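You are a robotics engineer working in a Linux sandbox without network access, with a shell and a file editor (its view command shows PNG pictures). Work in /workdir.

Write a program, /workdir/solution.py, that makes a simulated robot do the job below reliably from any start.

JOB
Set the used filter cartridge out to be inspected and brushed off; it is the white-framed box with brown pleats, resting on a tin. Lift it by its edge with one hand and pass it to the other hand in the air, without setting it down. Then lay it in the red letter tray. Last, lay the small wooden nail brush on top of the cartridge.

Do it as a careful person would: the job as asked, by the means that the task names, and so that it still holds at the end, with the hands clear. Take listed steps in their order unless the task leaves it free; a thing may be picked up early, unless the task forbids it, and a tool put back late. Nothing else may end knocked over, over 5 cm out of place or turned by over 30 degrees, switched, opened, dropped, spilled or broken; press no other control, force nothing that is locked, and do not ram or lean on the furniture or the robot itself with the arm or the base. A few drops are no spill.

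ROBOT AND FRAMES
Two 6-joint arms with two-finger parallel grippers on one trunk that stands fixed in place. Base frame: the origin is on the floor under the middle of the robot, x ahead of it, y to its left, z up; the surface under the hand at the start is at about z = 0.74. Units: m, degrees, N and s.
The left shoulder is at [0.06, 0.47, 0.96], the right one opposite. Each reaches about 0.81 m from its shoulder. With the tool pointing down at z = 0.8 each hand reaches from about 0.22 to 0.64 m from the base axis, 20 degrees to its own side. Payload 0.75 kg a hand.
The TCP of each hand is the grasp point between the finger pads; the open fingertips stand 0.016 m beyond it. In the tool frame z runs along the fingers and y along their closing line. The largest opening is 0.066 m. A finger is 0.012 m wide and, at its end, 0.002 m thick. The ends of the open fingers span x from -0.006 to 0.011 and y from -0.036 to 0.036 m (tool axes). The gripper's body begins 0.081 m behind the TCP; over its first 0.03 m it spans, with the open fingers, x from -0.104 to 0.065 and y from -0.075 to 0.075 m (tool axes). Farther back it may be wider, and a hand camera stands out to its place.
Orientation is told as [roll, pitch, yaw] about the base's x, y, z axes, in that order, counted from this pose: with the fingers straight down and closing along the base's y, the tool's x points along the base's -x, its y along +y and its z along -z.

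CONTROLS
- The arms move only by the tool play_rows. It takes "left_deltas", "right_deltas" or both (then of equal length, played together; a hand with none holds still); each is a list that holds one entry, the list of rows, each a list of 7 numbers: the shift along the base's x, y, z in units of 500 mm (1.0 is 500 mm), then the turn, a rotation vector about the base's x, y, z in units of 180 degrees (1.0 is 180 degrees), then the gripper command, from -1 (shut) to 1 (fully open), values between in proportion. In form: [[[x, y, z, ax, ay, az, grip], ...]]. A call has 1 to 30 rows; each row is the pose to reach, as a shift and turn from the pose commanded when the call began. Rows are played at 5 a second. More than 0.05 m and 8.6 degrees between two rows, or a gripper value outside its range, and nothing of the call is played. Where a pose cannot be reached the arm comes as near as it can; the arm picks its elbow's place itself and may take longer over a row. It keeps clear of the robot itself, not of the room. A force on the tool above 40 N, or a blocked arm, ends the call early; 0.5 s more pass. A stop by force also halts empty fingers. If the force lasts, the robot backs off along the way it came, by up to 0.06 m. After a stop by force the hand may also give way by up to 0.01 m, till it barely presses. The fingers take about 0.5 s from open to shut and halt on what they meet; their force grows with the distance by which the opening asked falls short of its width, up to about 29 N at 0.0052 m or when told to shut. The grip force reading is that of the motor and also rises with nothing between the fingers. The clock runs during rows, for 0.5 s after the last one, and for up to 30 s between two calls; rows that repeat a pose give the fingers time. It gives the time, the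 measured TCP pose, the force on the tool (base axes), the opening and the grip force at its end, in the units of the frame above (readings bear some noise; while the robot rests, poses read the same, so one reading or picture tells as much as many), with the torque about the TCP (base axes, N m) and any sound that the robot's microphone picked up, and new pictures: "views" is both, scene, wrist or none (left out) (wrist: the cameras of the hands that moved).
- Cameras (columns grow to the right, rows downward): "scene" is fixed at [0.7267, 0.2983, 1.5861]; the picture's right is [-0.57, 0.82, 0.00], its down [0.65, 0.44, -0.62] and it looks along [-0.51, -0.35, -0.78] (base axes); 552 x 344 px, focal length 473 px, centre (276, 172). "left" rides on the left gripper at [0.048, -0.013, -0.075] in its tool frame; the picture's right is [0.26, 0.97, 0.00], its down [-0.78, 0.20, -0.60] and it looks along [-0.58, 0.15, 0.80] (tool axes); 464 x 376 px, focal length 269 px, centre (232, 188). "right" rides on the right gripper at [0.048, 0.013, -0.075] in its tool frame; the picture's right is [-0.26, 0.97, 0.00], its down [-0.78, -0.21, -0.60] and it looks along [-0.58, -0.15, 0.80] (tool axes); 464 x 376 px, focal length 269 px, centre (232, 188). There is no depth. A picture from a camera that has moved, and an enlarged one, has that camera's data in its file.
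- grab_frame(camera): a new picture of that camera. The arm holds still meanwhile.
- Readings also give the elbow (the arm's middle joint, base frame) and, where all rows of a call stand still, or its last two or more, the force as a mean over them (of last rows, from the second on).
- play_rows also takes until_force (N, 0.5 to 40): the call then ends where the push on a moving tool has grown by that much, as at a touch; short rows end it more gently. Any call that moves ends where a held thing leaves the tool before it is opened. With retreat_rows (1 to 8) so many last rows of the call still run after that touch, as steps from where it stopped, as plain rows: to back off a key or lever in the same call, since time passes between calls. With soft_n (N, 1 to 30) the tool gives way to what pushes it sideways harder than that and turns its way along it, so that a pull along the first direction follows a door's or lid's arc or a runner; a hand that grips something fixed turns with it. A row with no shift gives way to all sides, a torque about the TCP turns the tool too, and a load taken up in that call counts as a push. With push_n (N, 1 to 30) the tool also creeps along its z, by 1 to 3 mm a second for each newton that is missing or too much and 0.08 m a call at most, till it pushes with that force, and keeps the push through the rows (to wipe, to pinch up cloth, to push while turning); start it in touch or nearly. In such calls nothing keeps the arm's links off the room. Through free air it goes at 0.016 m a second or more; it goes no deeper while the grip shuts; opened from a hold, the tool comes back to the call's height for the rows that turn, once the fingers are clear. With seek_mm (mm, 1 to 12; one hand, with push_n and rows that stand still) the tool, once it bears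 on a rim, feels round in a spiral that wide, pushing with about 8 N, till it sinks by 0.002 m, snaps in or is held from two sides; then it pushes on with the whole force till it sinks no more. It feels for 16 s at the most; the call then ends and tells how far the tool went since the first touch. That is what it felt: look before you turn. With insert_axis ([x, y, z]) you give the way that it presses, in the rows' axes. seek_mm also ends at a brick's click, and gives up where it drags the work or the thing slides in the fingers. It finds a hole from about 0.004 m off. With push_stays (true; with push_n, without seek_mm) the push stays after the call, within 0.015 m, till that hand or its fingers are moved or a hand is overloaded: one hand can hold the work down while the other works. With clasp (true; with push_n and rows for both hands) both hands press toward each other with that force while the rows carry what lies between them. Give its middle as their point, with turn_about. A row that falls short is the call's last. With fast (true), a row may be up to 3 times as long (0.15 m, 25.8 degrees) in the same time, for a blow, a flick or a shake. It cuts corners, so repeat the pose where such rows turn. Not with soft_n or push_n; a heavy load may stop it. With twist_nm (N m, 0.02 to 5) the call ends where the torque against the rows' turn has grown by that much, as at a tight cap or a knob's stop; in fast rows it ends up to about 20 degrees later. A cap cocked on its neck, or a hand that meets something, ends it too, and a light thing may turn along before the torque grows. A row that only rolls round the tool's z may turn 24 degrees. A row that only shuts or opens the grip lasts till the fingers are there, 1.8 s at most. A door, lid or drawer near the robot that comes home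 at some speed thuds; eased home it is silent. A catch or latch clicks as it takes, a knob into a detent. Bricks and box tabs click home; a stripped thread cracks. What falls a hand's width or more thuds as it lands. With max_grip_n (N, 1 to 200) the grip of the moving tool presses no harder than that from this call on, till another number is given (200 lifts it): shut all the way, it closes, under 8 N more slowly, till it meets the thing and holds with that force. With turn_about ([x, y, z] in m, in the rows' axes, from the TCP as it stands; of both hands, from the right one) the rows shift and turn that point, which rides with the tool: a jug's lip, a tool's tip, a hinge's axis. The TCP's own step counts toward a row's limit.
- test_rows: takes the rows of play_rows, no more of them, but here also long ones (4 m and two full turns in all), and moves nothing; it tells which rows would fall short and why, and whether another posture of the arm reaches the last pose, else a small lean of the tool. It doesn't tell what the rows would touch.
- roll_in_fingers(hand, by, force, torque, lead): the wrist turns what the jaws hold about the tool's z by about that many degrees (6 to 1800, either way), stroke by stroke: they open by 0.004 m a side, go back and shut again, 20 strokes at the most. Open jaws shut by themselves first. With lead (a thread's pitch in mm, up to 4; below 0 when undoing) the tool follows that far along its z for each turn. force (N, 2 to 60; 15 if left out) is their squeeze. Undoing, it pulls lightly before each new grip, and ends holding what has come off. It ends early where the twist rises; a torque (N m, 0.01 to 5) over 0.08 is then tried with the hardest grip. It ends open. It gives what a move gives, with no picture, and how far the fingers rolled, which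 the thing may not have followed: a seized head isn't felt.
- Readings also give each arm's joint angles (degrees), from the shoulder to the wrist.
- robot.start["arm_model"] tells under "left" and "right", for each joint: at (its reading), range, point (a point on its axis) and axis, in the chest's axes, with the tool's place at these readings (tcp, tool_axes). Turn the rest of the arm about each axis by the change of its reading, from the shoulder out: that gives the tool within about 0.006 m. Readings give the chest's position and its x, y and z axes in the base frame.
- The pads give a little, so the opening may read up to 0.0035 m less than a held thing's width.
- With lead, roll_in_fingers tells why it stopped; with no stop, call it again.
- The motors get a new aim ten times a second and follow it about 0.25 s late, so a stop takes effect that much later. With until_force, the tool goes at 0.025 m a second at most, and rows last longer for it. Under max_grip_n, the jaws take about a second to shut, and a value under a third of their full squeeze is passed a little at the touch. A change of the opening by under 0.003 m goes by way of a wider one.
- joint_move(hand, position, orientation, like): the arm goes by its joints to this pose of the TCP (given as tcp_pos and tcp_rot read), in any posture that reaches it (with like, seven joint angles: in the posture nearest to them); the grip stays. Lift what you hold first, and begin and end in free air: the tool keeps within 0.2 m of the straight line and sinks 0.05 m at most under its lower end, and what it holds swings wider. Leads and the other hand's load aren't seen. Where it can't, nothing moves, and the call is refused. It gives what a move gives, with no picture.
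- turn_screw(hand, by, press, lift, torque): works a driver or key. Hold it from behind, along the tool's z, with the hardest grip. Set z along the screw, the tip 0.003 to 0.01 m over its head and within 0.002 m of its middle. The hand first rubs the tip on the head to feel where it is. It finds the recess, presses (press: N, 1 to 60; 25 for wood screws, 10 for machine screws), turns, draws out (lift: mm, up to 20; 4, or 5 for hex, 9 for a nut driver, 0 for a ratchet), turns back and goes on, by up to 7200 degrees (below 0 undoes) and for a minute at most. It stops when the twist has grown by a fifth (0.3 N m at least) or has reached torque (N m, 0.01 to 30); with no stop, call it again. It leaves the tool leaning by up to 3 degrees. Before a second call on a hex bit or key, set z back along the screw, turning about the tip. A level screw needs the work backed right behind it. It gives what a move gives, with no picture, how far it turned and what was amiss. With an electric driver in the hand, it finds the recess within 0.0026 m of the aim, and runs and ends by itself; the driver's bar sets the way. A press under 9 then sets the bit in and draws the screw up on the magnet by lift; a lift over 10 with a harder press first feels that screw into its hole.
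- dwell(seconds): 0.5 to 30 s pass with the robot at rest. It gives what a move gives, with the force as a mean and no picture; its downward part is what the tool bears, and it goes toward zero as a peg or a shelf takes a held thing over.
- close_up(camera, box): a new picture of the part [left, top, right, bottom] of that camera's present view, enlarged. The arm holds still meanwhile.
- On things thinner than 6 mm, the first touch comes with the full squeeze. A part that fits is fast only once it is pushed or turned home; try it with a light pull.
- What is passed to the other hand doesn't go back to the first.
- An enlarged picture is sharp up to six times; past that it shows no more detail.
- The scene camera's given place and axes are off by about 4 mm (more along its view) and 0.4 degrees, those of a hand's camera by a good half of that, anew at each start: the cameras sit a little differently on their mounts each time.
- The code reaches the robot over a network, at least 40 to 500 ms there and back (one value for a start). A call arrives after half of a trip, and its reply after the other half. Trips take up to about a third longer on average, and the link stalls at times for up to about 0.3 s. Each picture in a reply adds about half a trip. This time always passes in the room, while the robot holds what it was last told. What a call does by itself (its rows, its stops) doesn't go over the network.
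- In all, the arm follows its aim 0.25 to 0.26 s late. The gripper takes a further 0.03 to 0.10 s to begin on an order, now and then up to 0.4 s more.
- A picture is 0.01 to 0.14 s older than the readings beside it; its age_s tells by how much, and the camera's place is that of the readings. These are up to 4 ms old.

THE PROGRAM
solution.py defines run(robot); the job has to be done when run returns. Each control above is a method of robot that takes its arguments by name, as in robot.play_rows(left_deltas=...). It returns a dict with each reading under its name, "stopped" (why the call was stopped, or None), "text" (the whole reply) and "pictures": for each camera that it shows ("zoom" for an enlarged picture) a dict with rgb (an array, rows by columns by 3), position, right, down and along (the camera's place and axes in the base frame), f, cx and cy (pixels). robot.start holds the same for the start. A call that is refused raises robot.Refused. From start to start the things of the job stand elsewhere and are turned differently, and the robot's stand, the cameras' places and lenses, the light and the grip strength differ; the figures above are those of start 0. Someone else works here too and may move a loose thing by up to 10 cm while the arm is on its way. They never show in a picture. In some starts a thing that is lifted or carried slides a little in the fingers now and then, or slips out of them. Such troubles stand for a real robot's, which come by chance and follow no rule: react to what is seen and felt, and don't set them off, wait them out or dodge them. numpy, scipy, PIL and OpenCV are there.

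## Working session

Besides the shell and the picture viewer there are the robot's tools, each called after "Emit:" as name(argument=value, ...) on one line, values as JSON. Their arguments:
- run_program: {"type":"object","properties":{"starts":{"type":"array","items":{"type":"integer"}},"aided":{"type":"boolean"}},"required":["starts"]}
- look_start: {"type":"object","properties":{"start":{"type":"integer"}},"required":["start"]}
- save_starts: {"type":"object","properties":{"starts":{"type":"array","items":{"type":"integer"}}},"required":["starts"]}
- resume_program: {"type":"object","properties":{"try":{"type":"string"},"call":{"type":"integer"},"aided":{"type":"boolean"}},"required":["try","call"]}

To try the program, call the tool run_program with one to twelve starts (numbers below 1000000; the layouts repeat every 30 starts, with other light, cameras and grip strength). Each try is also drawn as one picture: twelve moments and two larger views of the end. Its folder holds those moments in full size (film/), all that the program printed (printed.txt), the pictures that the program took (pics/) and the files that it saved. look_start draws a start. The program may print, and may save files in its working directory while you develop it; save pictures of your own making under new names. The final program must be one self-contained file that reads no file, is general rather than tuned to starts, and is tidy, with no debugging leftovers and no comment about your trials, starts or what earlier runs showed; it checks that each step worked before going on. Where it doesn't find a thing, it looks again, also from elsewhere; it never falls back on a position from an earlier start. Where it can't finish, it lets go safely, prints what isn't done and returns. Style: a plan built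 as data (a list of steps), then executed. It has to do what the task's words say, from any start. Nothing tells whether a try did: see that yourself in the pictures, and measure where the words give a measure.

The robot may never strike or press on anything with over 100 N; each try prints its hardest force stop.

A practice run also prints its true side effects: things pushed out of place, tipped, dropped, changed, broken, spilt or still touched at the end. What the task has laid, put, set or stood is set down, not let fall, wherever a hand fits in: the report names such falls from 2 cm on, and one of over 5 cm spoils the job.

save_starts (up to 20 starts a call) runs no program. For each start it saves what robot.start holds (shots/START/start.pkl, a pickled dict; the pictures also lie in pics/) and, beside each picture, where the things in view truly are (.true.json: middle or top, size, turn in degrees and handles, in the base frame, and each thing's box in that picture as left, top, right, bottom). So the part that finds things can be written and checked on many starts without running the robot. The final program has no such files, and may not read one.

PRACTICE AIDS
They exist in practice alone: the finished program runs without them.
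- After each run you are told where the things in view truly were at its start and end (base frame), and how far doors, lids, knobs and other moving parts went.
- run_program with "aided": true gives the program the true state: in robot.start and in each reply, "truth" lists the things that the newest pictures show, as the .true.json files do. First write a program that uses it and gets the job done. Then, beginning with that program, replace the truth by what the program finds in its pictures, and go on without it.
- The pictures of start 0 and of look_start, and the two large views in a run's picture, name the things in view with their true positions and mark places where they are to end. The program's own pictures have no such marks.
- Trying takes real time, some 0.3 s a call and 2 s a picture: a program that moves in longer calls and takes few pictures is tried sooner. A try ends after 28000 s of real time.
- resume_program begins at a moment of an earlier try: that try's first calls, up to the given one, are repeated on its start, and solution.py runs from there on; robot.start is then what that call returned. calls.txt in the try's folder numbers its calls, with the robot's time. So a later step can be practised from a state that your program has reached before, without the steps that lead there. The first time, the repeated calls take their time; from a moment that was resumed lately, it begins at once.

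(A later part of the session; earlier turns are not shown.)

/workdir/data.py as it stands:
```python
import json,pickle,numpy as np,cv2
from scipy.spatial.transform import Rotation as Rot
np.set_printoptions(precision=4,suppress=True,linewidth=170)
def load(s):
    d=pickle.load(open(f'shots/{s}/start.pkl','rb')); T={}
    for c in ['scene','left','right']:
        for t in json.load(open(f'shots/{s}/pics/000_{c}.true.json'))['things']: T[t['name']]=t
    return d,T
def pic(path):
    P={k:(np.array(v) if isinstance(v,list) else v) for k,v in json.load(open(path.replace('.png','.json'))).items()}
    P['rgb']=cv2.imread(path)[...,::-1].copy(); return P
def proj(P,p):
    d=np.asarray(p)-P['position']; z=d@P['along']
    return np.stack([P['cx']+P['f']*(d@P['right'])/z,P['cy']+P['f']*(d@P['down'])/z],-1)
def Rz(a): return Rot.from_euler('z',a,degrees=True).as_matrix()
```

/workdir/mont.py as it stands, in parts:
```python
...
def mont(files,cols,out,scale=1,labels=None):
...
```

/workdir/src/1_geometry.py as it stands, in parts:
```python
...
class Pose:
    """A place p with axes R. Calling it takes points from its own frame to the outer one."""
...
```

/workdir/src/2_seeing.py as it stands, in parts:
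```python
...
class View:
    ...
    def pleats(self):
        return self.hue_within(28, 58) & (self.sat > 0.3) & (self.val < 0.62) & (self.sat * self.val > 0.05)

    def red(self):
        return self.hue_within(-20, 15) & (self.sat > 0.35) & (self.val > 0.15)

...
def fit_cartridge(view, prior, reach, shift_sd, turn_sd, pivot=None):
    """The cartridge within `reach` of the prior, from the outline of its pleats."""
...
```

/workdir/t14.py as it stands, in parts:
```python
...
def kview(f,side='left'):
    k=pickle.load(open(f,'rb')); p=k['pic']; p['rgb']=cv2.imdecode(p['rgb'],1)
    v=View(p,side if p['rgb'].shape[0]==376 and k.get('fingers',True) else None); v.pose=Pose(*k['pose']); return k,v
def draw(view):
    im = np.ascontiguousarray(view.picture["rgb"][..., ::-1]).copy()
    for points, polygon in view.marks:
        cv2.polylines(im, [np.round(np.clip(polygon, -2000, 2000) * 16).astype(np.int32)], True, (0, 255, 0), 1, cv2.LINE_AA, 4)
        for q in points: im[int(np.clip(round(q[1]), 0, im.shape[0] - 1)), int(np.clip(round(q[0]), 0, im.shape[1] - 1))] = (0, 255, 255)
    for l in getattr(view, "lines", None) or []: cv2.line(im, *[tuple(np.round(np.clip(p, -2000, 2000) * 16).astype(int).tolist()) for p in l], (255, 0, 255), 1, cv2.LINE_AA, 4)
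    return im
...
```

```bash
cd /workdir && cat src/4_job.py
```

```text
# ---------------------------------------------------------------- finding the things

class Job:
    """The robot, its latest readings and what is known of the things."""

    def __init__(self, robot):
        self.robot, self.state = robot, robot.start
        self.left, self.right = Arm(self, "left"), Arm(self, "right")
        self.cartridge = self.tray = self.edge = self.watch = self.lane = self.surveyed = None

    def picture(self, camera):
        return self.robot.grab_frame(camera=camera)["pictures"][camera]

    def search(self, name, finder, arm, spots):
        """Look for a thing in the scene picture, then with the hand's camera over each spot in turn."""
        for spot in [None, *spots, None]:
            if spot:
                arm.aim_camera(np.array([*spot, 0.8]), down_axes(), 0.42)
            view = arm.view() if spot else View(self.picture("scene"))
            pose, share = finder(view, loose=bool(spot))
            DBG.see("find " + name, view, pose, share, name)  # dbg
            if share > 0.45:
                return pose
        raise Failed("the %s was not found" % name)


def locate_tray(job):
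    job.tray = job.search("tray", find_tray, job.right, [(0.47, -0.15), (0.5, 0.0), (0.47, -0.3)]).levelled(TABLE_Z)


def locate_cartridge(job):
    base = TABLE_Z + TIN_HEIGHT
    pose = job.search("cartridge", partial(find_cartridge, base_z=base), job.left, [(0.45, 0.15), (0.5, 0.32), (0.45, 0)])
    job.cartridge = pose.levelled(base + CARTRIDGE_HALF[2])


# ---------------------------------------------------------------- taking and passing the cartridge

def check_hold(arm):
    if not arm.holds(2 * CARTRIDGE_HALF[2]):
        raise Failed("the cartridge slipped out of the %s hand" % arm.side)


def stand_off(arm, cartridge, further=0.0):
    """Go where the hand's camera has the whole cartridge before it."""
    axes = side_axes(arm.side, 120 if arm.side == "right" else -120, 35 + 150 * further)
    arm.aim_camera(cartridge.p, axes, 0.3 + further)


def line_up(arm, face, edge):
    """From a little above, where the pleats show how the cartridge leans, line the tool up with the face."""
    stance = jaws_at(arm.side, -0.065, 0.048)
    for _ in range(3):
        arm.reach(face @ stance, within=0.008, tries=2, step=0.025)
        view = arm.view()
        seen = fit_face(view, face, edge.half_length, 0.018)
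        DBG.face("line up", view, face, seen, arm, edge)  # dbg
        if seen is None:
            return None
        face, share = seen, 0.0
        if face.inv()(view.pose.p)[2] > 0.04:
            whole, share = fit_cartridge(view, face @ edge.frame.inv(), 0.02, (0.002, 0.02, 0.001), (1, 6, 3), edge.frame)
        if share > 0.3:
            lean = face.inv() @ whole @ edge.frame
            face = face @ Pose([0, lean.p[1], 0], lean.R)
        DBG.face("lean %.2f" % share, view, seen, face, arm, edge)  # dbg
        if share > 0.3 and np.linalg.norm((face @ stance).p - arm.tcp.p) < 0.025:
            break
    return face


def slide_on(arm, face, edge, must_see):
    """Slide the open jaws over the edge in stages, centring them on it at each."""
    for depth in (-0.025, 0.01, GRIP_DEPTH):
        for _ in range(3):
            if not arm.reach(face @ jaws_at(arm.side, depth), within=0.003, tries=2, step=0.012):
                return False
            view = arm.view()
            seen = fit_face(view, face, edge.half_length, 0.006)
            DBG.face("slide %.3f" % depth, view, face, seen, arm, edge)  # dbg
            if seen is None and must_see and depth < 0:
                return False
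            face = seen or face
            ahead, aside, above = face.inv()(arm.tcp.p) - jaws_at(arm.side, depth).p
            if abs(ahead) < 0.008 and abs(aside) < 0.015 and abs(above) < 0.004:
                break
    return True


def take_by_edge(arm, cartridge, heading):
    """Shut the arm's jaws on the edge that it meets along heading; returns that edge."""
    for attempt in range(4):
        if attempt:
            stand_off(arm, cartridge, 0.03 * (attempt - 1))
        view = arm.view()
        seen, share = fit_cartridge(view, cartridge, 0.12, 0.05, 8)
        DBG.see("look", view, seen, share, "cartridge", prior=cartridge)  # dbg
        if share < 0.4:
            continue
        cartridge = Pose([*seen.p[:2], (seen.p[2] + cartridge.p[2]) / 2], seen.R)
        edge = edge_towards(cartridge, heading)
        face = line_up(arm, cartridge @ edge.frame, edge)
        if face is None:
            continue
        if slide_on(arm, face, edge, must_see=attempt == 0):
            arm.set_opening(0)
            DBG.note("shut", arm)  # dbg
            if arm.holds(2 * CARTRIDGE_HALF[2]):
                return edge
            arm.set_opening(FULL_OPENING)
        arm.draw_back(0.08)
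    raise Failed("the %s hand could not take the cartridge by its edge" % arm.side)


def lift_cartridge(job):
    left = job.left
    stand_off(left, job.cartridge)
    job.edge = take_by_edge(left, job.cartridge, -90)
    left.put_back = left.tcp
    left.rise(0.11)
    DBG.note("lifted", left)  # dbg
    check_hold(left)


def pass_cartridge(job):
    left, right, edge = job.left, job.right, job.edge
    # The right hand takes the side that lets it lay the cartridge lengthwise in the tray.
    opposite = (abs(wrapped(job.tray.yaw(), 180)) > 45) == edge.short
    middle, heading = ([0.38, 0.0, 0.97], 90) if opposite else ([0.27, 0.0, 0.99], 135)
    face = Pose(middle, turn(UP, -heading)) @ Pose([-edge.depth / 2, 0, 0])
    cartridge = face @ edge.frame.inv()
    stand_off(right, cartridge)
    left.reach(face @ jaws_at("left", GRIP_DEPTH), within=0.008, tries=2, step=0.025)
    DBG.note("offered", left)  # dbg
    check_hold(left)
    job.edge = take_by_edge(right, cartridge, heading)
    left.set_opening(FULL_OPENING)
    left.put_back = None
    left.draw_back(0.09)
    DBG.note("passed", right)  # dbg
    check_hold(right)
    left.steer(Pose([0.33, 0.28, 1.06], side_axes("left", -120, 45)))


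# ---------------------------------------------------------------- laying it in the tray

class Watch:
    """The left hand's camera, held still beside the tray and squared up on it."""

    WAYS = [(-120, 45), (-135, 45), (-110, 60)]

    def __init__(self, arm, tray, way):
        self.arm, self.tray, self.squared = arm, tray, Pose()
        arm.aim_camera(tray.p + 0.04 * UP, side_axes("left", *way), 0.48, (-0.08, 0.2))
        view = arm.view()
        seen, share = find_tray(view, loose=True)
        DBG.see("watch tray", view, seen, share, "tray")  # dbg
        self.sees_tray = share > 0.5 and seen.tilt() < 12
        if self.sees_tray:
            self.tray = seen.levelled(TABLE_Z)
            self.squared = self.tray @ seen.inv()

    def view(self):
        view = self.arm.view()
        view.pose = self.squared @ view.pose
        return view

    def tray_now(self, view):
        """Where the tray is in this view, or None."""
        tray, share = fit_tray(view, self.tray, 0.12, (0.03, 0.03, 0.0003), (0.05, 0.05, 8))
        view.tray_share = share  # dbg
        return tray if share > 0.2 else None

    def sight(self, expected):
        """The cartridge, or None, and whether the tray is still where it was."""
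        view = self.view()
        cartridge, share = fit_cartridge(view, expected, 0.1, 0.03, 6)
        if share < 0.4 or np.linalg.norm(expected.rotvec_to(cartridge)) > np.radians(35):
            cartridge = None
        else:
            view.hidden = view.hidden | grown(view.fill(hull(view.project(cartridge(CARTRIDGE_POINTS)))), 2)
        tray = self.tray_now(view)
        DBG.rel("watch %.2f" % view.tray_share, view, tray, cartridge, share, expected)  # dbg
        return cartridge, tray is not None and np.linalg.norm(tray.p - self.tray.p) < 0.015


class Lane:
    """The right tool's way into the tray, along one of the tray's axes.

    The gripper is too tall to reach the tray's floor level, so the cartridge comes in tilted and is
    stood on its far edge. Then the jaws open, and the near edge rides down on the lower finger.
    """

    NEAR_HEIGHT, FAR_GAP = 0.093, 0.032

    def __init__(self, tray, edge, depth):
        self.edge, self.depth = edge, depth
        self.error = np.zeros(3), np.zeros(3)  # shift and turn from where the tool is seen to where it is read
        heading = wrapped(tray.yaw() - (90 if edge.short else 0), 180) + 90
        far = TRAY_HALF[0 if edge.short else 1] - TRAY_WALL - self.FAR_GAP
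        near = far - np.sqrt(edge.depth ** 2 - self.NEAR_HEIGHT ** 2)
        self.frame = Pose(tray.p + TRAY_FLOOR * UP, turn(UP, heading)) @ Pose([near, 0, 0])

    def tilt(self, height):
        return np.degrees(np.arcsin(height / self.edge.depth))

    def face(self, height):
        """The held face, with the far edge on the floor and the near edge at `height`."""
        return self.frame @ Pose(height * UP, turn((0, 1, 0), self.tilt(height))) @ Pose(CARTRIDGE_HALF[2] * UP)

    def gripping(self, lift, back=0.0):
        tool = self.face(self.NEAR_HEIGHT) @ jaws_at("right", self.depth)
        return tool.moved(lift * UP - back * self.frame.R[:, 0])

    def propping(self, height, dip, under):
        """The open tool, its lower finger reaching `under` past the near edge."""
        return self.frame @ Pose(height * UP, side_axes("right", 0, dip)) @ Pose([0, FULL_OPENING / 2, under - FINGER_TIP])

    def as_read(self, tool):
        return tool.moved(*self.error)


def grip_depth(arm, edge, depth):
    """How far the fingertips now reach past the held edge."""
    view = arm.view()
    face = arm.tcp @ jaws_at(arm.side, depth).inv()
    seen = fit_face(view, face, edge.half_length, 0.006)
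    DBG.face("in hand", view, face, seen, arm, edge)  # dbg
    return depth if seen is None else seen.inv()(arm.tcp.p)[0] + FINGER_TIP


def descend(job, blind):
    """Lower the cartridge by stages onto its far edge. False if it or the tray is not seen where it belongs."""
    right, lane = job.right, job.lane
    lifts, sighted = [0.13, 0.085, 0.03], blind
    for looks in range(8):
        right.reach(lane.as_read(lane.gripping(lifts[0])), within=0.004, tries=2, step=0.015, turn_step=4)
        check_hold(right)
        if looks == 0 or len(lifts) == 1:
            lane.depth = grip_depth(right, lane.edge, lane.depth)
        hold = lane.edge.frame @ jaws_at("right", lane.depth)
        tool = right.tcp.moved(-lane.error[0], -lane.error[1])
        cartridge, still = job.watch.sight(tool @ hold.inv())
        if not (still and (cartridge or sighted or looks == 0) or blind):
            return False
        if cartridge:
            tool, sighted = cartridge @ hold, True
            lane.error = right.tcp.p - tool.p, tool.rotvec_to(right.tcp)
        goal = lane.gripping(lifts[0])
        on_course = np.linalg.norm(goal.p - tool.p) < 0.012 and np.linalg.norm(tool.rotvec_to(goal)) < 0.08
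        if on_course or looks == 0 or looks >= 5:
            lifts.pop(0)
        if not lifts:
            break
    right.steer(lane.as_read(lane.gripping(-0.002)), step=0.008)
    return True


def stand_in_tray(job):
    right, depth = job.right, GRIP_DEPTH
    ways = Watch.WAYS + Watch.WAYS[:1]
    for tries_left, way in zip(range(len(ways))[::-1], ways):
        right.steer(Lane(job.tray, job.edge, depth).gripping(0.19, 0.1), step=0.025, turn_step=5)
        check_hold(right)
        job.watch = Watch(job.left, job.tray, way)
        job.tray = job.watch.tray
        job.lane = Lane(job.tray, job.edge, depth)
        if (job.watch.sees_tray or not tries_left) and descend(job, blind=not tries_left):
            DBG.note("stood", right)  # dbg
            return
        depth = job.lane.depth
        right.rise(max(0.0, job.lane.gripping(0.15).p[2] - right.tcp.p[2]))


def ease_down(job):
    right, lane = job.right, job.lane
    high, low, under = lane.NEAR_HEIGHT - 0.017, 0.046, 0.013
    dip = lane.tilt(low) + 31
    right.set_opening(FULL_OPENING, rows=5, rest=1)
    DBG.note("open", right)  # dbg
    tool = lane.propping(high, dip, lane.depth - 0.003)
    right.steer(lane.as_read(tool), step=0.006, turn_step=3)

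    view, face = right.view(), right.tcp @ tool.inv() @ lane.face(high - 0.007)
    seen = fit_face(view, face, lane.edge.half_length, 0.008)
    DBG.face("propped", view, face, seen, right, lane.edge)  # dbg
    reaching = FINGER_TIP - (right.tcp.inv() @ (seen or face))(-CARTRIDGE_HALF[2] * UP)[2]
    DBG.say("edge in tool", (right.tcp.inv() @ (seen or face))(-CARTRIDGE_HALF[2] * UP), "reaching", reaching)  # dbg
    DBG.note("steep", right)  # dbg
    drawn = right.tcp @ Pose([0, 0, under - reaching])
    right.steer(drawn, step=0.006)
    DBG.note("drawn", right)  # dbg
    right.steer(drawn.moved((low - high) * UP), step=0.006)
    DBG.note("low", right, True)  # dbg
    out = right.tcp.moved(0.007 * UP) @ Pose([0, 0, -0.03])
    right.steer(out, step=0.005)
    right.steer(out.moved(0.13 * UP) @ Pose([0, 0, -0.04]), step=0.025)
    job.cartridge = lane.face(0) @ lane.edge.frame.inv()


def survey(job):
    """The empty right hand's view from above, with the cartridge and the tray (or None) in it."""
    right = job.right
    heading, lean = right.axes_over(job.cartridge.p)
    for attempt in range(3):
        right.aim_camera(job.cartridge.p, down_axes(heading - 25 * attempt, lean / 2), 0.34 + 0.04 * attempt, (0, 0))
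        view = right.view()
        cartridge, share = fit_cartridge(view, job.cartridge, 0.12, 0.04, 6)
        DBG.see("survey", view, cartridge, share, "cartridge", prior=job.cartridge)  # dbg
        if share > 0.4:
            return view, cartridge
    raise Failed("the cartridge is not seen in the tray")


def check_in_tray(job):
    view, cartridge = job.surveyed = survey(job)
    around = cartridge(rounded(*(CARTRIDGE_HALF[:2] + 0.02), 0.03, CARTRIDGE_HALF[2]))
    in_view = view.sample(~view.hidden, view.project(around)) > 0.5
    in_red = view.sample(grown(view.red(), 5), view.project(around)) > 0.5
    DBG.say("in tray", in_red.sum(), in_view.sum(), cartridge.tilt())  # dbg
    if cartridge.tilt() > 12 or in_red.sum() < 0.5 * in_view.sum():
        raise Failed("the cartridge does not lie flat in the tray")


# ---------------------------------------------------------------- the brush

BRUSH_GRIP = 0.011  # the TCP above the brush's middle: the pads are on its wooden back


def over(cartridge, point, margin=0.0):
    return (np.abs(cartridge.inv()(point)[:2]) < CARTRIDGE_HALF[:2] - margin).all()


def find_loose_brush(view, loose, cartridge):
    """The brush on the table or on the cartridge."""
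    fits = []
    for base, on_top in ((TABLE_Z, False), (cartridge.p[2] + CARTRIDGE_HALF[2], True)):
        pose, share = find_brush(view, base, loose)
        if pose and over(cartridge, pose.p) == on_top:
            fits.append((pose.levelled(base + BRUSH_HALF[2]), share))
    return best_of(fits)


def read_survey(job):
    """The cartridge where the right hand finds it, and the brush if that is on it."""
    view, cartridge = job.surveyed or survey(job)
    job.surveyed = None
    # The cartridge lies level, so any lean that it shows is the hand's own.
    level = Pose(job.right.tcp.p, turn(UP, cartridge.yaw()) @ cartridge.R.T) @ Pose(-job.right.tcp.p)
    view.pose, cartridge = level @ view.pose, level @ cartridge
    brush, share = find_brush(view, cartridge.p[2] + CARTRIDGE_HALF[2], loose=False)
    DBG.see("on top", view, brush, share, "brush")  # dbg
    DBG.say("levelled", cartridge.p)  # dbg
    return cartridge, brush if share > 0.4 and over(cartridge, brush.p) else None


def take_brush(job, lean):
    """Pick the brush up from above, looking at it again at each height. False if that did not work."""
    right = job.right
    brush = job.search("brush", partial(find_loose_brush, cartridge=job.cartridge), right,
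                       [(0.42, -0.37), (0.52, -0.45), (0.3, -0.4), (0.45, -0.15)])
    heading = wrapped(brush.yaw() - 10, 180) + 10

    def grasp():
        return Pose(brush.p + BRUSH_GRIP * UP, down_axes(heading + wrapped(brush.yaw() - heading, 180), lean))

    right.steer(grasp().moved(0.15 * UP))
    for height in (0.09, 0.045, 0.0):
        if not height:
            right.set_opening(0.054, rest=1)
        right.reach(grasp().moved(height * UP), within=0.003, tries=2 if height else 1, step=0.015)
        view = right.view()
        seen, share = find_brush(view, brush.p[2] - BRUSH_HALF[2], loose=True)
        DBG.see("brush %.2f" % height, view, seen, share, "brush", right)  # dbg
        if share < 0.3 or np.linalg.norm(seen.p[:2] - brush.p[:2]) > (0.045 if height else 0.014):
            break
        brush = seen
    else:
        right.set_opening(0)
        if right.holds(2 * BRUSH_HALF[1]):
            right.put_back = right.tcp
            right.rise(0.1)
            DBG.note("brush up", right)  # dbg
            return True
        right.set_opening(0.054)
    right.rise(0.15)
    right.set_opening(FULL_OPENING, rest=1)
    return False


def set_down(arm, pose):
    """Lower what the hand holds till it bears, near the pose, and let go of it."""
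    arm.reach(pose.moved(0.014 * UP), within=0.004, tries=2, step=0.015)
    arm.steer(pose.moved(-0.012 * UP), step=0.004, until_force=9)
    DBG.note("brush down", arm)  # dbg
    arm.set_opening(FULL_OPENING, rows=3, rest=1)
    arm.put_back = None
    arm.draw_back(0.09)


def lay_brush(job):
    right, watch = job.right, job.watch
    laid = False
    for _ in range(7):
        cartridge, brush = read_survey(job)
        if laid and brush and over(cartridge, brush.p, 0.025):
            return
        heading, lean = right.axes_over(cartridge.p)
        spot = cartridge.p + (CARTRIDGE_HALF[2] + BRUSH_HALF[2] + BRUSH_GRIP) * UP
        spot -= turn(UP, heading)[:, 0] * min(0.002 * lean, 0.035)
        heading, lean = right.axes_over(spot)
        laid = False
        if not take_brush(job, lean):
            continue
        view = watch.view()
        tray = watch.tray_now(view)
        DBG.see("still", view, tray, view.tray_share, "tray")  # dbg
        if tray and np.linalg.norm(tray.p - watch.tray.p) > 0.015:
            moved, watch.tray = tray @ watch.tray.inv(), tray
            spot, job.cartridge = moved(spot), moved @ job.cartridge
        pose = Pose(spot, down_axes(heading, lean))
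        right.steer(pose.moved(0.06 * UP), step=0.025)
        laid = right.holds(2 * BRUSH_HALF[1])
        if laid:
            set_down(right, pose)
        else:
            right.put_back = None
            right.set_opening(FULL_OPENING, rest=1)
            right.rise(0.1)
    raise Failed("the brush could not be laid on the cartridge")


# ---------------------------------------------------------------- the plan

def clear_hands(job):
    """Set down whatever is still held, and raise both hands clear of the work."""
    for arm, side in ((job.right, -1), (job.left, 1)):
        if arm.put_back and arm.opening > 0.02:
            arm.steer(arm.put_back.moved(0.1 * UP), step=0.02)
            set_down(arm, arm.put_back)
        arm.steer(Pose([*arm.tcp.p[:2], max(arm.tcp.p[2], 1.02)], arm.tcp.R), Pose([0.3, side * 0.27, 1.06], arm.tcp.R))


Step = namedtuple("Step", "name action")

PLAN = [
    Step("find the tray", locate_tray),
    Step("find the cartridge", locate_cartridge),
    Step("lift the cartridge by its edge with the left hand", lift_cartridge),
    Step("pass the cartridge to the right hand", pass_cartridge),
    Step("stand the cartridge on its far edge in the tray", stand_in_tray),
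    Step("ease its near edge down", ease_down),
    Step("check that it lies in the tray", check_in_tray),
    Step("lay the brush on the cartridge", lay_brush),
]


def run(robot):
    robot = DBG.wrap(robot)  # dbg
    job = Job(robot)
    for k, step in enumerate(PLAN):
        try:
            step.action(job)
        except (Failed, robot.Refused) as reason:
            print("Stopped: %s. Not done: %s." % (reason, "; ".join(rest.name for rest in PLAN[k:])))
            break
    else:
        print("Done.")
    clear_hands(job)
```

```bash
cd /workdir && cat t14.py; cat mont.py; ls runs | tail -20; ls runs/012_start28; cat runs/012_start28/printed.txt
```

```text
from data import *
exec(open('src/1_geometry.py').read()+open('src/2_seeing.py').read())
import glob,sys
def kview(f,side='left'):
    k=pickle.load(open(f,'rb')); p=k['pic']; p['rgb']=cv2.imdecode(p['rgb'],1)
    v=View(p,side if p['rgb'].shape[0]==376 and k.get('fingers',True) else None); v.pose=Pose(*k['pose']); return k,v
def draw(view):
    im = np.ascontiguousarray(view.picture["rgb"][..., ::-1]).copy()
    for points, polygon in view.marks:
        cv2.polylines(im, [np.round(np.clip(polygon, -2000, 2000) * 16).astype(np.int32)], True, (0, 255, 0), 1, cv2.LINE_AA, 4)
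        for q in points: im[int(np.clip(round(q[1]), 0, im.shape[0] - 1)), int(np.clip(round(q[0]), 0, im.shape[1] - 1))] = (0, 255, 255)
    for l in getattr(view, "lines", None) or []: cv2.line(im, *[tuple(np.round(np.clip(p, -2000, 2000) * 16).astype(int).tolist()) for p in l], (255, 0, 255), 1, cv2.LINE_AA, 4)
    return im
if __name__=='__main__':
  for f in sorted(glob.glob('runs/011*/k*_watch.pkl')+glob.glob('runs/011*/k*_laid.pkl')):
    k,v=kview(f)
    if k['tag']=='watch tray': t,s=find_tray(v,True); T=t.levelled(.74); print(f,t.p,round(t.yaw()),t.tilt().round(1),s)
    else:
        t,s=fit_tray(v,T.moved([.05,-.06,0]),.12,(0.03, 0.03, 0.0003), (0.05, 0.05, 8)); print('   ',f,t.p,round(t.yaw()),s)
import sys,cv2,numpy as np
def mont(files,cols,out,scale=1,labels=None):
    ims=[cv2.imread(f) if isinstance(f,str) else f for f in files]
    h=max(i.shape[0] for i in ims); w=max(i.shape[1] for i in ims)
    rows=(len(ims)+cols-1)//cols
    M=np.zeros((rows*h,cols*w,3),np.uint8)
    for k,i in enumerate(ims):
        r,c=divmod(k,cols); M[r*h:r*h+i.shape[0],c*w:c*w+i.shape[1]]=i
        lab=labels[k] if labels else (files[k][-28:] if isinstance(files[k],str) else str(k))
        cv2.putText(M,str(lab),(c*w+3,r*h+14),0,0.45,(0,255,255),1)
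    if scale!=1: M=cv2.resize(M,None,fx=scale,fy=scale,interpolation=cv2.INTER_AREA if scale<1 else cv2.INTER_CUBIC)
    cv2.imwrite(out,M)
if __name__=='__main__':
    mont(sys.argv[4:],int(sys.argv[2]),sys.argv[1],float(sys.argv[3]))
003_start1
004_start25
005_start3
006_start0
006_start1
006_start3
007_start3
008_start3
009_start3
010_start3
011_start0
011_start1
011_start3
012_start17
012_start21
012_start22
012_start28
012_start31
012_start38
calls.txt
d001.jpg
d002.jpg
d004.jpg
d007.jpg
d009.jpg
d011.jpg
d013.jpg
d022.jpg
d024.jpg
d026.jpg
d029.jpg
d031.jpg
d033.jpg
d036.jpg
d039.jpg
d042.jpg
d051.jpg
d054.jpg
d055.jpg
d057.jpg
d060.jpg
d061.jpg
d067.jpg
d072.jpg
d076.jpg
film
film.png
k001_find.pkl
k002_find.pkl
k004_look.pkl
k007_line.pkl
k009_slide.pkl
k011_slide.pkl
k013_slide.pkl
k022_look.pkl
k024_look.pkl
k026_look.pkl
k029_line.pkl
k031_line.pkl
k033_line.pkl
k036_slide.pkl
k039_slide.pkl
k042_slide.pkl
k051_watch.pkl
k054_in.pkl
k055_watch.pkl
k057_watch.pkl
k060_in.pkl
k061_watch.pkl
k067_propped.pkl
k076_survey.pkl
model.pkl
moves.pkl
pics
printed.txt
solution.py
  1   0.0 find tray p [0.473 0.054 0.74 ] yaw -82 tilt 0 share 0.67 err [-7. -0.  0.] 
  2   0.0 find cartridge p [0.513 0.298 0.869] yaw 0 tilt 0 share 0.82 err [-7. -2. -1.] 
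  4   4.5 look p [0.519 0.291 0.878] yaw -2 tilt 2 share 0.99 err [-1. -9.  8.] 
  7   8.2 line up l m0.76 d [-6.9  0.   1.5] [ 1.1 -0.   0.9] tcp [-74.    4.2  46. ]
  7   8.2 lean 0.55 l m0.76 d [0.  1.2 0. ] [0.4 0.6 1.4] tcp [-74.4   5.1  45.2]
  9  10.5 slide -0.025 l m0.78 d [0. 0. 0.] [0. 0. 0.] tcp [-42.8  -1.7   0.2]
 11  12.6 slide 0.010 l m0.71 d [-0.   0.  -1.2] [ 0. -0.  0.] tcp [-5.7  0.8 -1. ]
 13  14.3 slide 0.038 l m0.70 d [-0.3 -0.  -0.5] [-0.7 -0.  -0.7] tcp [22.3  1.3 -0.2]
 15  16.1 shut l [0.524 0.36  0.872] [-90.7, -3.5, 0.5] o 0.0403 g 21.9 | cart [0.52, 0.299, 0.87] y-90.0 t3 z[0.846, 0.894] [0.48, 0.054, 0.772]
 17  18.3 lifted l [0.528 0.361 0.976] [-90.0, -2.8, 0.4] o 0.0398 g 21.0 | cart [0.525, 0.299, 0.972] y-90.0 t1 z[0.951, 0.993] [0.48, 0.054, 0.772]
 21  26.4 offered l [0.316 0.043 0.991] [-89.7, 0.3, -44.9] o 0.0398 g 21.1 | cart [0.268, -0.003, 0.988] y-135.0 t3 z[0.961, 1.015] [0.48, 0.054, 0.772]
 22  26.4 look p [ 0.26  -0.049  1.029] yaw -63 tilt 18 share 0.38 err [ -8. -46.  41.] 
 24  27.8 look p [ 0.26  -0.045  1.023] yaw -63 tilt 17 share 0.40 err [ -9. -42.  34.] 
 26  29.2 look p [ 0.27  -0.014  0.971] yaw -47 tilt 7 share 0.74 err [  1. -11. -17.] 
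 29  33.7 line up r m0.72 d [9.9 0.  4.8] [0.3 0.  1.9] tcp [-90.9   1.9  38.9]
 29  33.7 lean 0.44 r m0.72 d [  0.  -33.7   0. ] [-1.4 -2.4 -5.1] tcp [-92.   26.4  43.5]
 31  35.5 line up r m0.47 d [-2.1  0.   3.4] [ 1.1 -0.   4.6] tcp [-75.7   8.   48.3]
 31  35.5 lean 0.29 r m0.47 d [0. 0. 0.] [0. 0. 0.] tcp [-75.7   8.   48.3]
 33  37.1 line up r m0.53 d [-0.2 -0.   0.1] [0. 0. 0.] tcp [-80.1  -3.4  47. ]
 33  37.1 lean 0.28 r m0.53 d [0. 0. 0.] [0. 0. 0.] tcp [-80.1  -3.4  47. ]
 36  41.1 slide -0.025 r m0.52 d [ 3.4  0.  -1.4] [-0.  0. -0.] tcp [-43.9   0.6   0.7]
 39  44.4 slide 0.010 r m0.56 d [0.5 0.  0.2] [ 0.5 -0.   1. ] tcp [-5.5  0.2  1.8]
 42  47.7 slide 0.038 r m0.52 d [0.3 0.  0.8] [-0.1 -0.   0.7] tcp [22.2 -1.5  3.2]
 44  49.4 shut r [ 0.347 -0.046  0.983] [96.5, 4.7, 46.2] o 0.0407 g 21.7 | cart [0.27, -0.003, 0.99] y-135.0 t2 z[0.966, 1.014] [0.48, 0.054, 0.772]
 47  53.0 passed r [ 0.346 -0.046  0.984] [96.4, 4.4, 46.2] o 0.0407 g 21.9 | cart [0.27, -0.003, 0.99] y-135.0 t2 z[0.967, 1.014] [0.48, 0.054, 0.772]
 51  60.1 watch tray p [0.473 0.037 0.749] yaw -85 tilt 2 share 0.81 err [ -7. -17.   9.] 
 54  64.4 in hand r m0.52 d [1.1 0.  1.1] [ 0.6  0.  -0. ] tcp [20.9 -0.  -1.1]
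 55  64.4 watch 0.55 tray [0.474 0.037] rel [-21. -33. 193.] yaw -5.3 tilt 31.3 share 0.63 err [ 4. -3.  0.] | cart [0.447, 0.075, 0.933] y-175.0 t30 z[0.857, 1.009]
 56  66.8 FORCE right [-24.4, -14.8, 1.7]
 57  66.8 watch 0.51 tray [0.474 0.037] rel [-41.   3. 153.] yaw -1.3 tilt 25.2 share 0.75 err [ 3. -3.  1.] | cart [0.481, 0.098, 0.892] y-171.0 t24 z[0.827, 0.957]
 58  68.7 FORCE right [-22.7, -14.4, 3.7]
 60  70.2 in hand r m0.52 d [-0.6  0.   1.3] [0.8 0.  0.4] tcp [21.5 -0.2 -1.3]
 61  70.2 watch 0.52 tray [0.474 0.037] rel [-46.  -1. 101.] yaw -0.2 tilt 25.7 share 0.80 err [ 2. -4.  3.] | cart [0.477, 0.102, 0.838] y-170.0 t23 z[0.774, 0.902]
 62  73.0 FORCE right [-21.6, -14.7, 7.2]
 63  73.0 stood r [0.511 0.024 0.838] [72.5, 0.8, 9.0] o 0.0406 g 22.3 | cart [0.477, 0.099, 0.807] y-170.0 t22 z[0.744, 0.87] [0.48, 0.054, 0.772]
 65  75.8 open r [0.511 0.024 0.837] [72.3, 1.1, 9.0] o 0.0662 g 0.0 | cart [0.477, 0.097, 0.799] y-170.0 t19 z[0.744, 0.854] [0.48, 0.054, 0.772]
 67  78.8 propped r none 0.00
 67  78.8 edge in tool [-0.     -0.0381 -0.0137] reaching 0.02974498744095242
 68  78.8 steep r [0.51  0.034 0.824] [54.6, -0.4, 9.4] o 0.0662 g 0.0 | cart [0.476, 0.101, 0.796] y-170.0 t17 z[0.744, 0.848] [0.48, 0.054, 0.772]
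 69  81.0 FORCE right [28.1, 21.2, -9.7]
 70  81.0 drawn r [0.518 0.022 0.84 ] [54.8, -1.1, 9.3] o 0.0662 g 0.1 | cart [0.478, 0.103, 0.799] y-169.0 t19 z[0.744, 0.854] [0.48, 0.054, 0.772]
 72  84.1 low r [0.512 0.017 0.816] [54.9, -1.0, 9.5] o 0.0662 g 0.0 | cart [0.475, 0.1, 0.787] y-171.0 t12 z[0.744, 0.83] [0.48, 0.054, 0.772]
 73  87.4 FORCE right [25.2, 16.5, -8.4]
 76  92.7 survey p [0.494 0.102 0.754] yaw -83 tilt 1 share 0.69 err [ 17.   5. -10.] 
 76  92.7 in tray 4 10 0.6858181734961493
Stopped: the cartridge does not lie flat in the tray. Not done: check that it lies in the tray; lay the brush on the cartridge.
```

```bash
cd /workdir && cat runs/012_start21/printed.txt; ls runs/*/k*_survey.pkl
```

```text
  1   0.0 find tray p [ 0.385 -0.135  0.735] yaw 86 tilt 0 share 0.65 err [ 1.  0. -5.] 
  2   0.0 find cartridge p [0.372 0.15  0.865] yaw 0 tilt 1 share 0.72 err [ 2.  0. -5.] 
  4   5.6 look p [0.36  0.157 0.854] yaw -1 tilt 5 share 0.99 err [-10.   7. -16.] 
  6   9.2 line up l m0.66 d [ 9.3  0.  -7.5] [-1.4  0.  -0.9] tcp [-90.   -3.1  54.2]
  6   9.2 lean 0.48 l m0.66 d [  0.  -17.1   0. ] [ 0.8 -1.4  1.8] tcp [-88.2  17.5  56.1]
  9  14.9 slide -0.025 l m0.67 d [1.2 0.  4.3] [-0.7  0.  -2.9] tcp [-41.1  -1.5  -3.8]
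 11  17.8 slide 0.010 l m0.74 d [1.6 0.  0. ] [ 0.3 -0.   0. ] tcp [-8.4 -1.5 -0.4]
 13  20.6 slide 0.038 l m0.64 d [0.2 0.  0.8] [-0.7 -0.  -0.7] tcp [21.4  1.6 -0.1]
 15  23.5 shut l [0.345 0.208 0.864] [-86.5, -0.8, -3.4] o 0.0395 g 25.9 | cart [0.37, 0.149, 0.87] y-90.0 t1 z[0.849, 0.891] [0.384, -0.135, 0.772]
 17  26.7 lifted l [0.346 0.207 0.972] [-86.1, -0.3, -3.7] o 0.0395 g 26.0 | cart [0.367, 0.148, 0.98] y-91.0 t1 z[0.959, 1.002] [0.384, -0.135, 0.772]
 20  33.4 offered l [0.316 0.048 0.983] [-90.2, 1.8, -44.1] o 0.0395 g 26.3 | cart [0.291, -0.002, 0.999] y-133.0 t5 z[0.969, 1.029] [0.384, -0.135, 0.772]
 21  33.4 look p [ 0.291 -0.001  0.996] yaw -41 tilt 4 share 0.93 err [ 0.  1. -3.] 
 22  38.5 FORCE right [-24.8, -9.6, 1.8]
 23  38.5 line up r m0.72 d [-0.2 -0.   3.3] [-0.9  0.  -1.9] tcp [-81.3  -7.8  41. ]
 23  38.5 lean 0.54 r m0.72 d [0. 9. 0.] [0.1 0.4 0.5] tcp [-81.7 -16.   40.5]
 24  42.1 FORCE right [22.3, 9.8, -6.3]
 25  42.1 slide -0.025 r m0.81 d [1.1 0.  0.5] [-0. -0. -0.] tcp [-40.2   0.9  -1.8]
 27  45.0 slide 0.010 r m0.68 d [0.  0.  0.4] [0. 0. 0.] tcp [-6.2  0.4 -0.9]
 29  47.8 slide 0.038 r m0.62 d [-0.3 -0.  -0.3] [0.4 0.  1.1] tcp [22.2 -0.2  1.1]
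 31  50.6 shut r [ 0.351 -0.065  0.996] [91.0, 3.2, 46.9] o 0.0393 g 25.4 | cart [0.291, -0.002, 1.0] y-133.0 t5 z[0.97, 1.029] [0.384, -0.135, 0.772]
 34  55.8 passed r [ 0.35  -0.064  0.997] [90.9, 3.0, 47.0] o 0.0393 g 25.9 | cart [0.29, -0.002, 1.0] y-133.0 t4 z[0.971, 1.029] [0.384, -0.135, 0.772]
 38  66.1 watch tray p [ 0.389 -0.137  0.731] yaw 85 tilt 3 share 0.64 err [ 5. -2. -9.] 
 41  72.0 in hand r m0.59 d [ 0.4  0.  -0.8] [1.  0.  2.4] tcp [21.6 -0.9  0.8]
 42  72.0 watch 0.47 tray [ 0.389 -0.137] rel [ 39.  -9. 202.] yaw -3.4 tilt 25.6 share 0.71 err [-3.  4.  2.] | cart [0.4, -0.094, 0.94] y174.0 t24 z[0.874, 1.006]
 44  75.9 watch 0.44 tray [ 0.389 -0.137] rel [ 46.   0. 154.] yaw -0.8 tilt 25.5 share 0.91 err [-2.  5.  2.] | cart [0.392, -0.088, 0.892] y177.0 t24 z[0.829, 0.955]
 46  79.0 in hand r m0.60 d [-0.1 -0.  -1.2] [-0.   0.   0.4] tcp [21.6 -0.1  1.2]
 47  79.0 watch 0.45 tray [ 0.388 -0.137] rel [41. -1. 95.] yaw -0.1 tilt 25.8 share 0.97 err [-4.  3.  0.] | cart [0.391, -0.091, 0.835] y178.0 t24 z[0.771, 0.899]
 49  83.0 stood r [ 0.378 -0.167  0.84 ] [66.7, -1.6, -1.1] o 0.0393 g 26.2 | cart [0.388, -0.088, 0.806] y178.0 t23 z[0.744, 0.867] [0.384, -0.135, 0.772]
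 51  86.2 open r [ 0.38  -0.167  0.84 ] [66.9, -2.4, -1.1] o 0.066 g 0.5 | cart [0.389, -0.09, 0.799] y178.0 t19 z[0.744, 0.854] [0.384, -0.135, 0.772]
 53  90.0 propped r m0.30 d [-3.3  0.  -0.5] [ 0.9 -0.   1. ] tcp [31.8 -0.4  9.3]
 53  90.0 edge in tool [ 0.0003 -0.04   -0.0166] reaching 0.03260015965437632
 54  90.0 steep r [ 0.38  -0.159  0.827] [48.6, -2.5, -0.6] o 0.066 g 0.3 | cart [0.389, -0.088, 0.798] y178.0 t18 z[0.744, 0.851] [0.384, -0.135, 0.772]
 56  94.0 drawn r [ 0.38  -0.174  0.84 ] [48.3, -2.9, -0.5] o 0.066 g 0.6 | cart [0.389, -0.089, 0.799] y178.0 t19 z[0.744, 0.853] [0.384, -0.135, 0.772]
 58  97.8 low r [ 0.378 -0.176  0.809] [48.3, -2.1, -0.8] o 0.066 g 0.3 | cart [0.387, -0.088, 0.783] y178.0 t10 z[0.744, 0.823] [0.384, -0.135, 0.772]
 62 108.1 survey p [ 0.391 -0.086  0.756] yaw -91 tilt 1 share 0.33 err [ 5.  6. -8.] 
 64 111.1 survey p [ 0.394 -0.092  0.754] yaw -92 tilt 2 share 0.31 err [  8.   0. -10.] 
 66 114.1 survey p [ 0.398 -0.088  0.754] yaw -92 tilt 1 share 0.50 err [ 12.   4. -10.] 
 66 114.1 in tray 11 10 0.9493584926780546
 66 114.1 on top none | brus [0.449, -0.406, 0.757] y34.0 t0 z[0.74, 0.774]
 66 114.1 levelled [ 0.4018 -0.0858  0.7563]
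 67 114.1 find brush p [ 0.455 -0.395  0.757] yaw 37 tilt 0 share 0.99 err [ 6. 11.  0.] 
 70 122.5 brush 0.09 p [ 0.449 -0.409  0.757] yaw 36 tilt 1 share 0.73 err [ 0. -3.  0.] in tool [ 14. -10.  99.]
 72 125.5 brush 0.04 p [ 0.449 -0.408  0.757] yaw 36 tilt 0 share 0.86 err [-0. -2. -0.] in tool [ 0.  1. 58.]
 75 129.9 brush 0.00 p [ 0.449 -0.408  0.757] yaw 37 tilt 1 share 0.89 err [-0. -2. -0.] in tool [ 0.  1. 12.]
 78 135.3 brush up r [ 0.454 -0.405  0.865] [-0.2, -0.2, 36.6] o 0.0352 g 25.8 | brus [0.455, -0.404, 0.854] y35.0 t1 z[0.837, 0.872] [0.384, -0.135, 0.772]
 79 135.3 still p [ 0.389 -0.137  0.74 ] yaw 85 tilt 0 share 0.63 err [ 5. -2.  0.] 
 82 145.3 TEXT right ["stopped in row 7 (right hand): the force on the tool changed by as much as was asked; the commanded pose now lies on the row's line, as far along as the tool got"]
 83 145.3 brush down r [ 0.403 -0.085  0.813] [-0.2, -0.7, 48.3] o 0.0352 g 25.7 | brus [0.403, -0.084, 0.801] y46.0 t0 z[0.784, 0.818] [0.384, -0.135, 0.772]
 87 154.4 survey p [ 0.389 -0.092  0.763] yaw -91 tilt 1 share 0.25 err [ 2. -1. -1.] 
 89 157.3 survey p [ 0.395 -0.092  0.753] yaw -92 tilt 2 share 0.29 err [  8.  -1. -11.] 
 91 160.2 survey p [ 0.398 -0.087  0.753] yaw -92 tilt 1 share 0.37 err [ 11.   4. -11.] 
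Stopped: the cartridge is not seen in the tray. Not done: lay the brush on the cartridge.
runs/012_start17/k067_survey.pkl
runs/012_start17/k089_survey.pkl
runs/012_start21/k062_survey.pkl
runs/012_start21/k064_survey.pkl
runs/012_start21/k066_survey.pkl
runs/012_start21/k087_survey.pkl
runs/012_start21/k089_survey.pkl
runs/012_start21/k091_survey.pkl
runs/012_start22/k071_survey.pkl
runs/012_start22/k081_survey.pkl
runs/012_start22/k103_survey.pkl
runs/012_start28/k076_survey.pkl
runs/012_start31/k069_survey.pkl
runs/012_start31/k092_survey.pkl
runs/012_start38/k075_survey.pkl
runs/012_start38/k077_survey.pkl
runs/012_start38/k099_survey.pkl
runs/012_start38/k101_survey.pkl
```

```bash
cd /workdir && cat > t15.py <<'E'
from t14 import *
from mont import mont
ims=[];labs=[]
for f in sys.argv[1:]:
    k,v=kview(f,'right')
    pr=Pose(*k['prior'])
    c,s=fit_cartridge(v,pr,0.12,0.04,6)
    ims.append(draw(v)); labs.append(f[5:]+' %.2f'%s)
    m=np.zeros((*v.grey.shape,3),np.uint8); m[v.pleats()]=(0,200,200); m[v.red()]=(0,0,255); m[(v.sat<0.33)&~v.hidden]=(120,120,120)
    ims.append(m); labs.append('')
mont(ims,4,'v/m1.jpg',1,labs)
E
python3 t15.py runs/012_start21/k062_survey.pkl runs/012_start21/k087_survey.pkl runs/012_start38/k075_survey.pkl runs/012_start38/k099_survey.pkl runs/012_start28/k076_survey.pkl runs/012_start28/k022_look.pkl
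```

```text
(no output)
```

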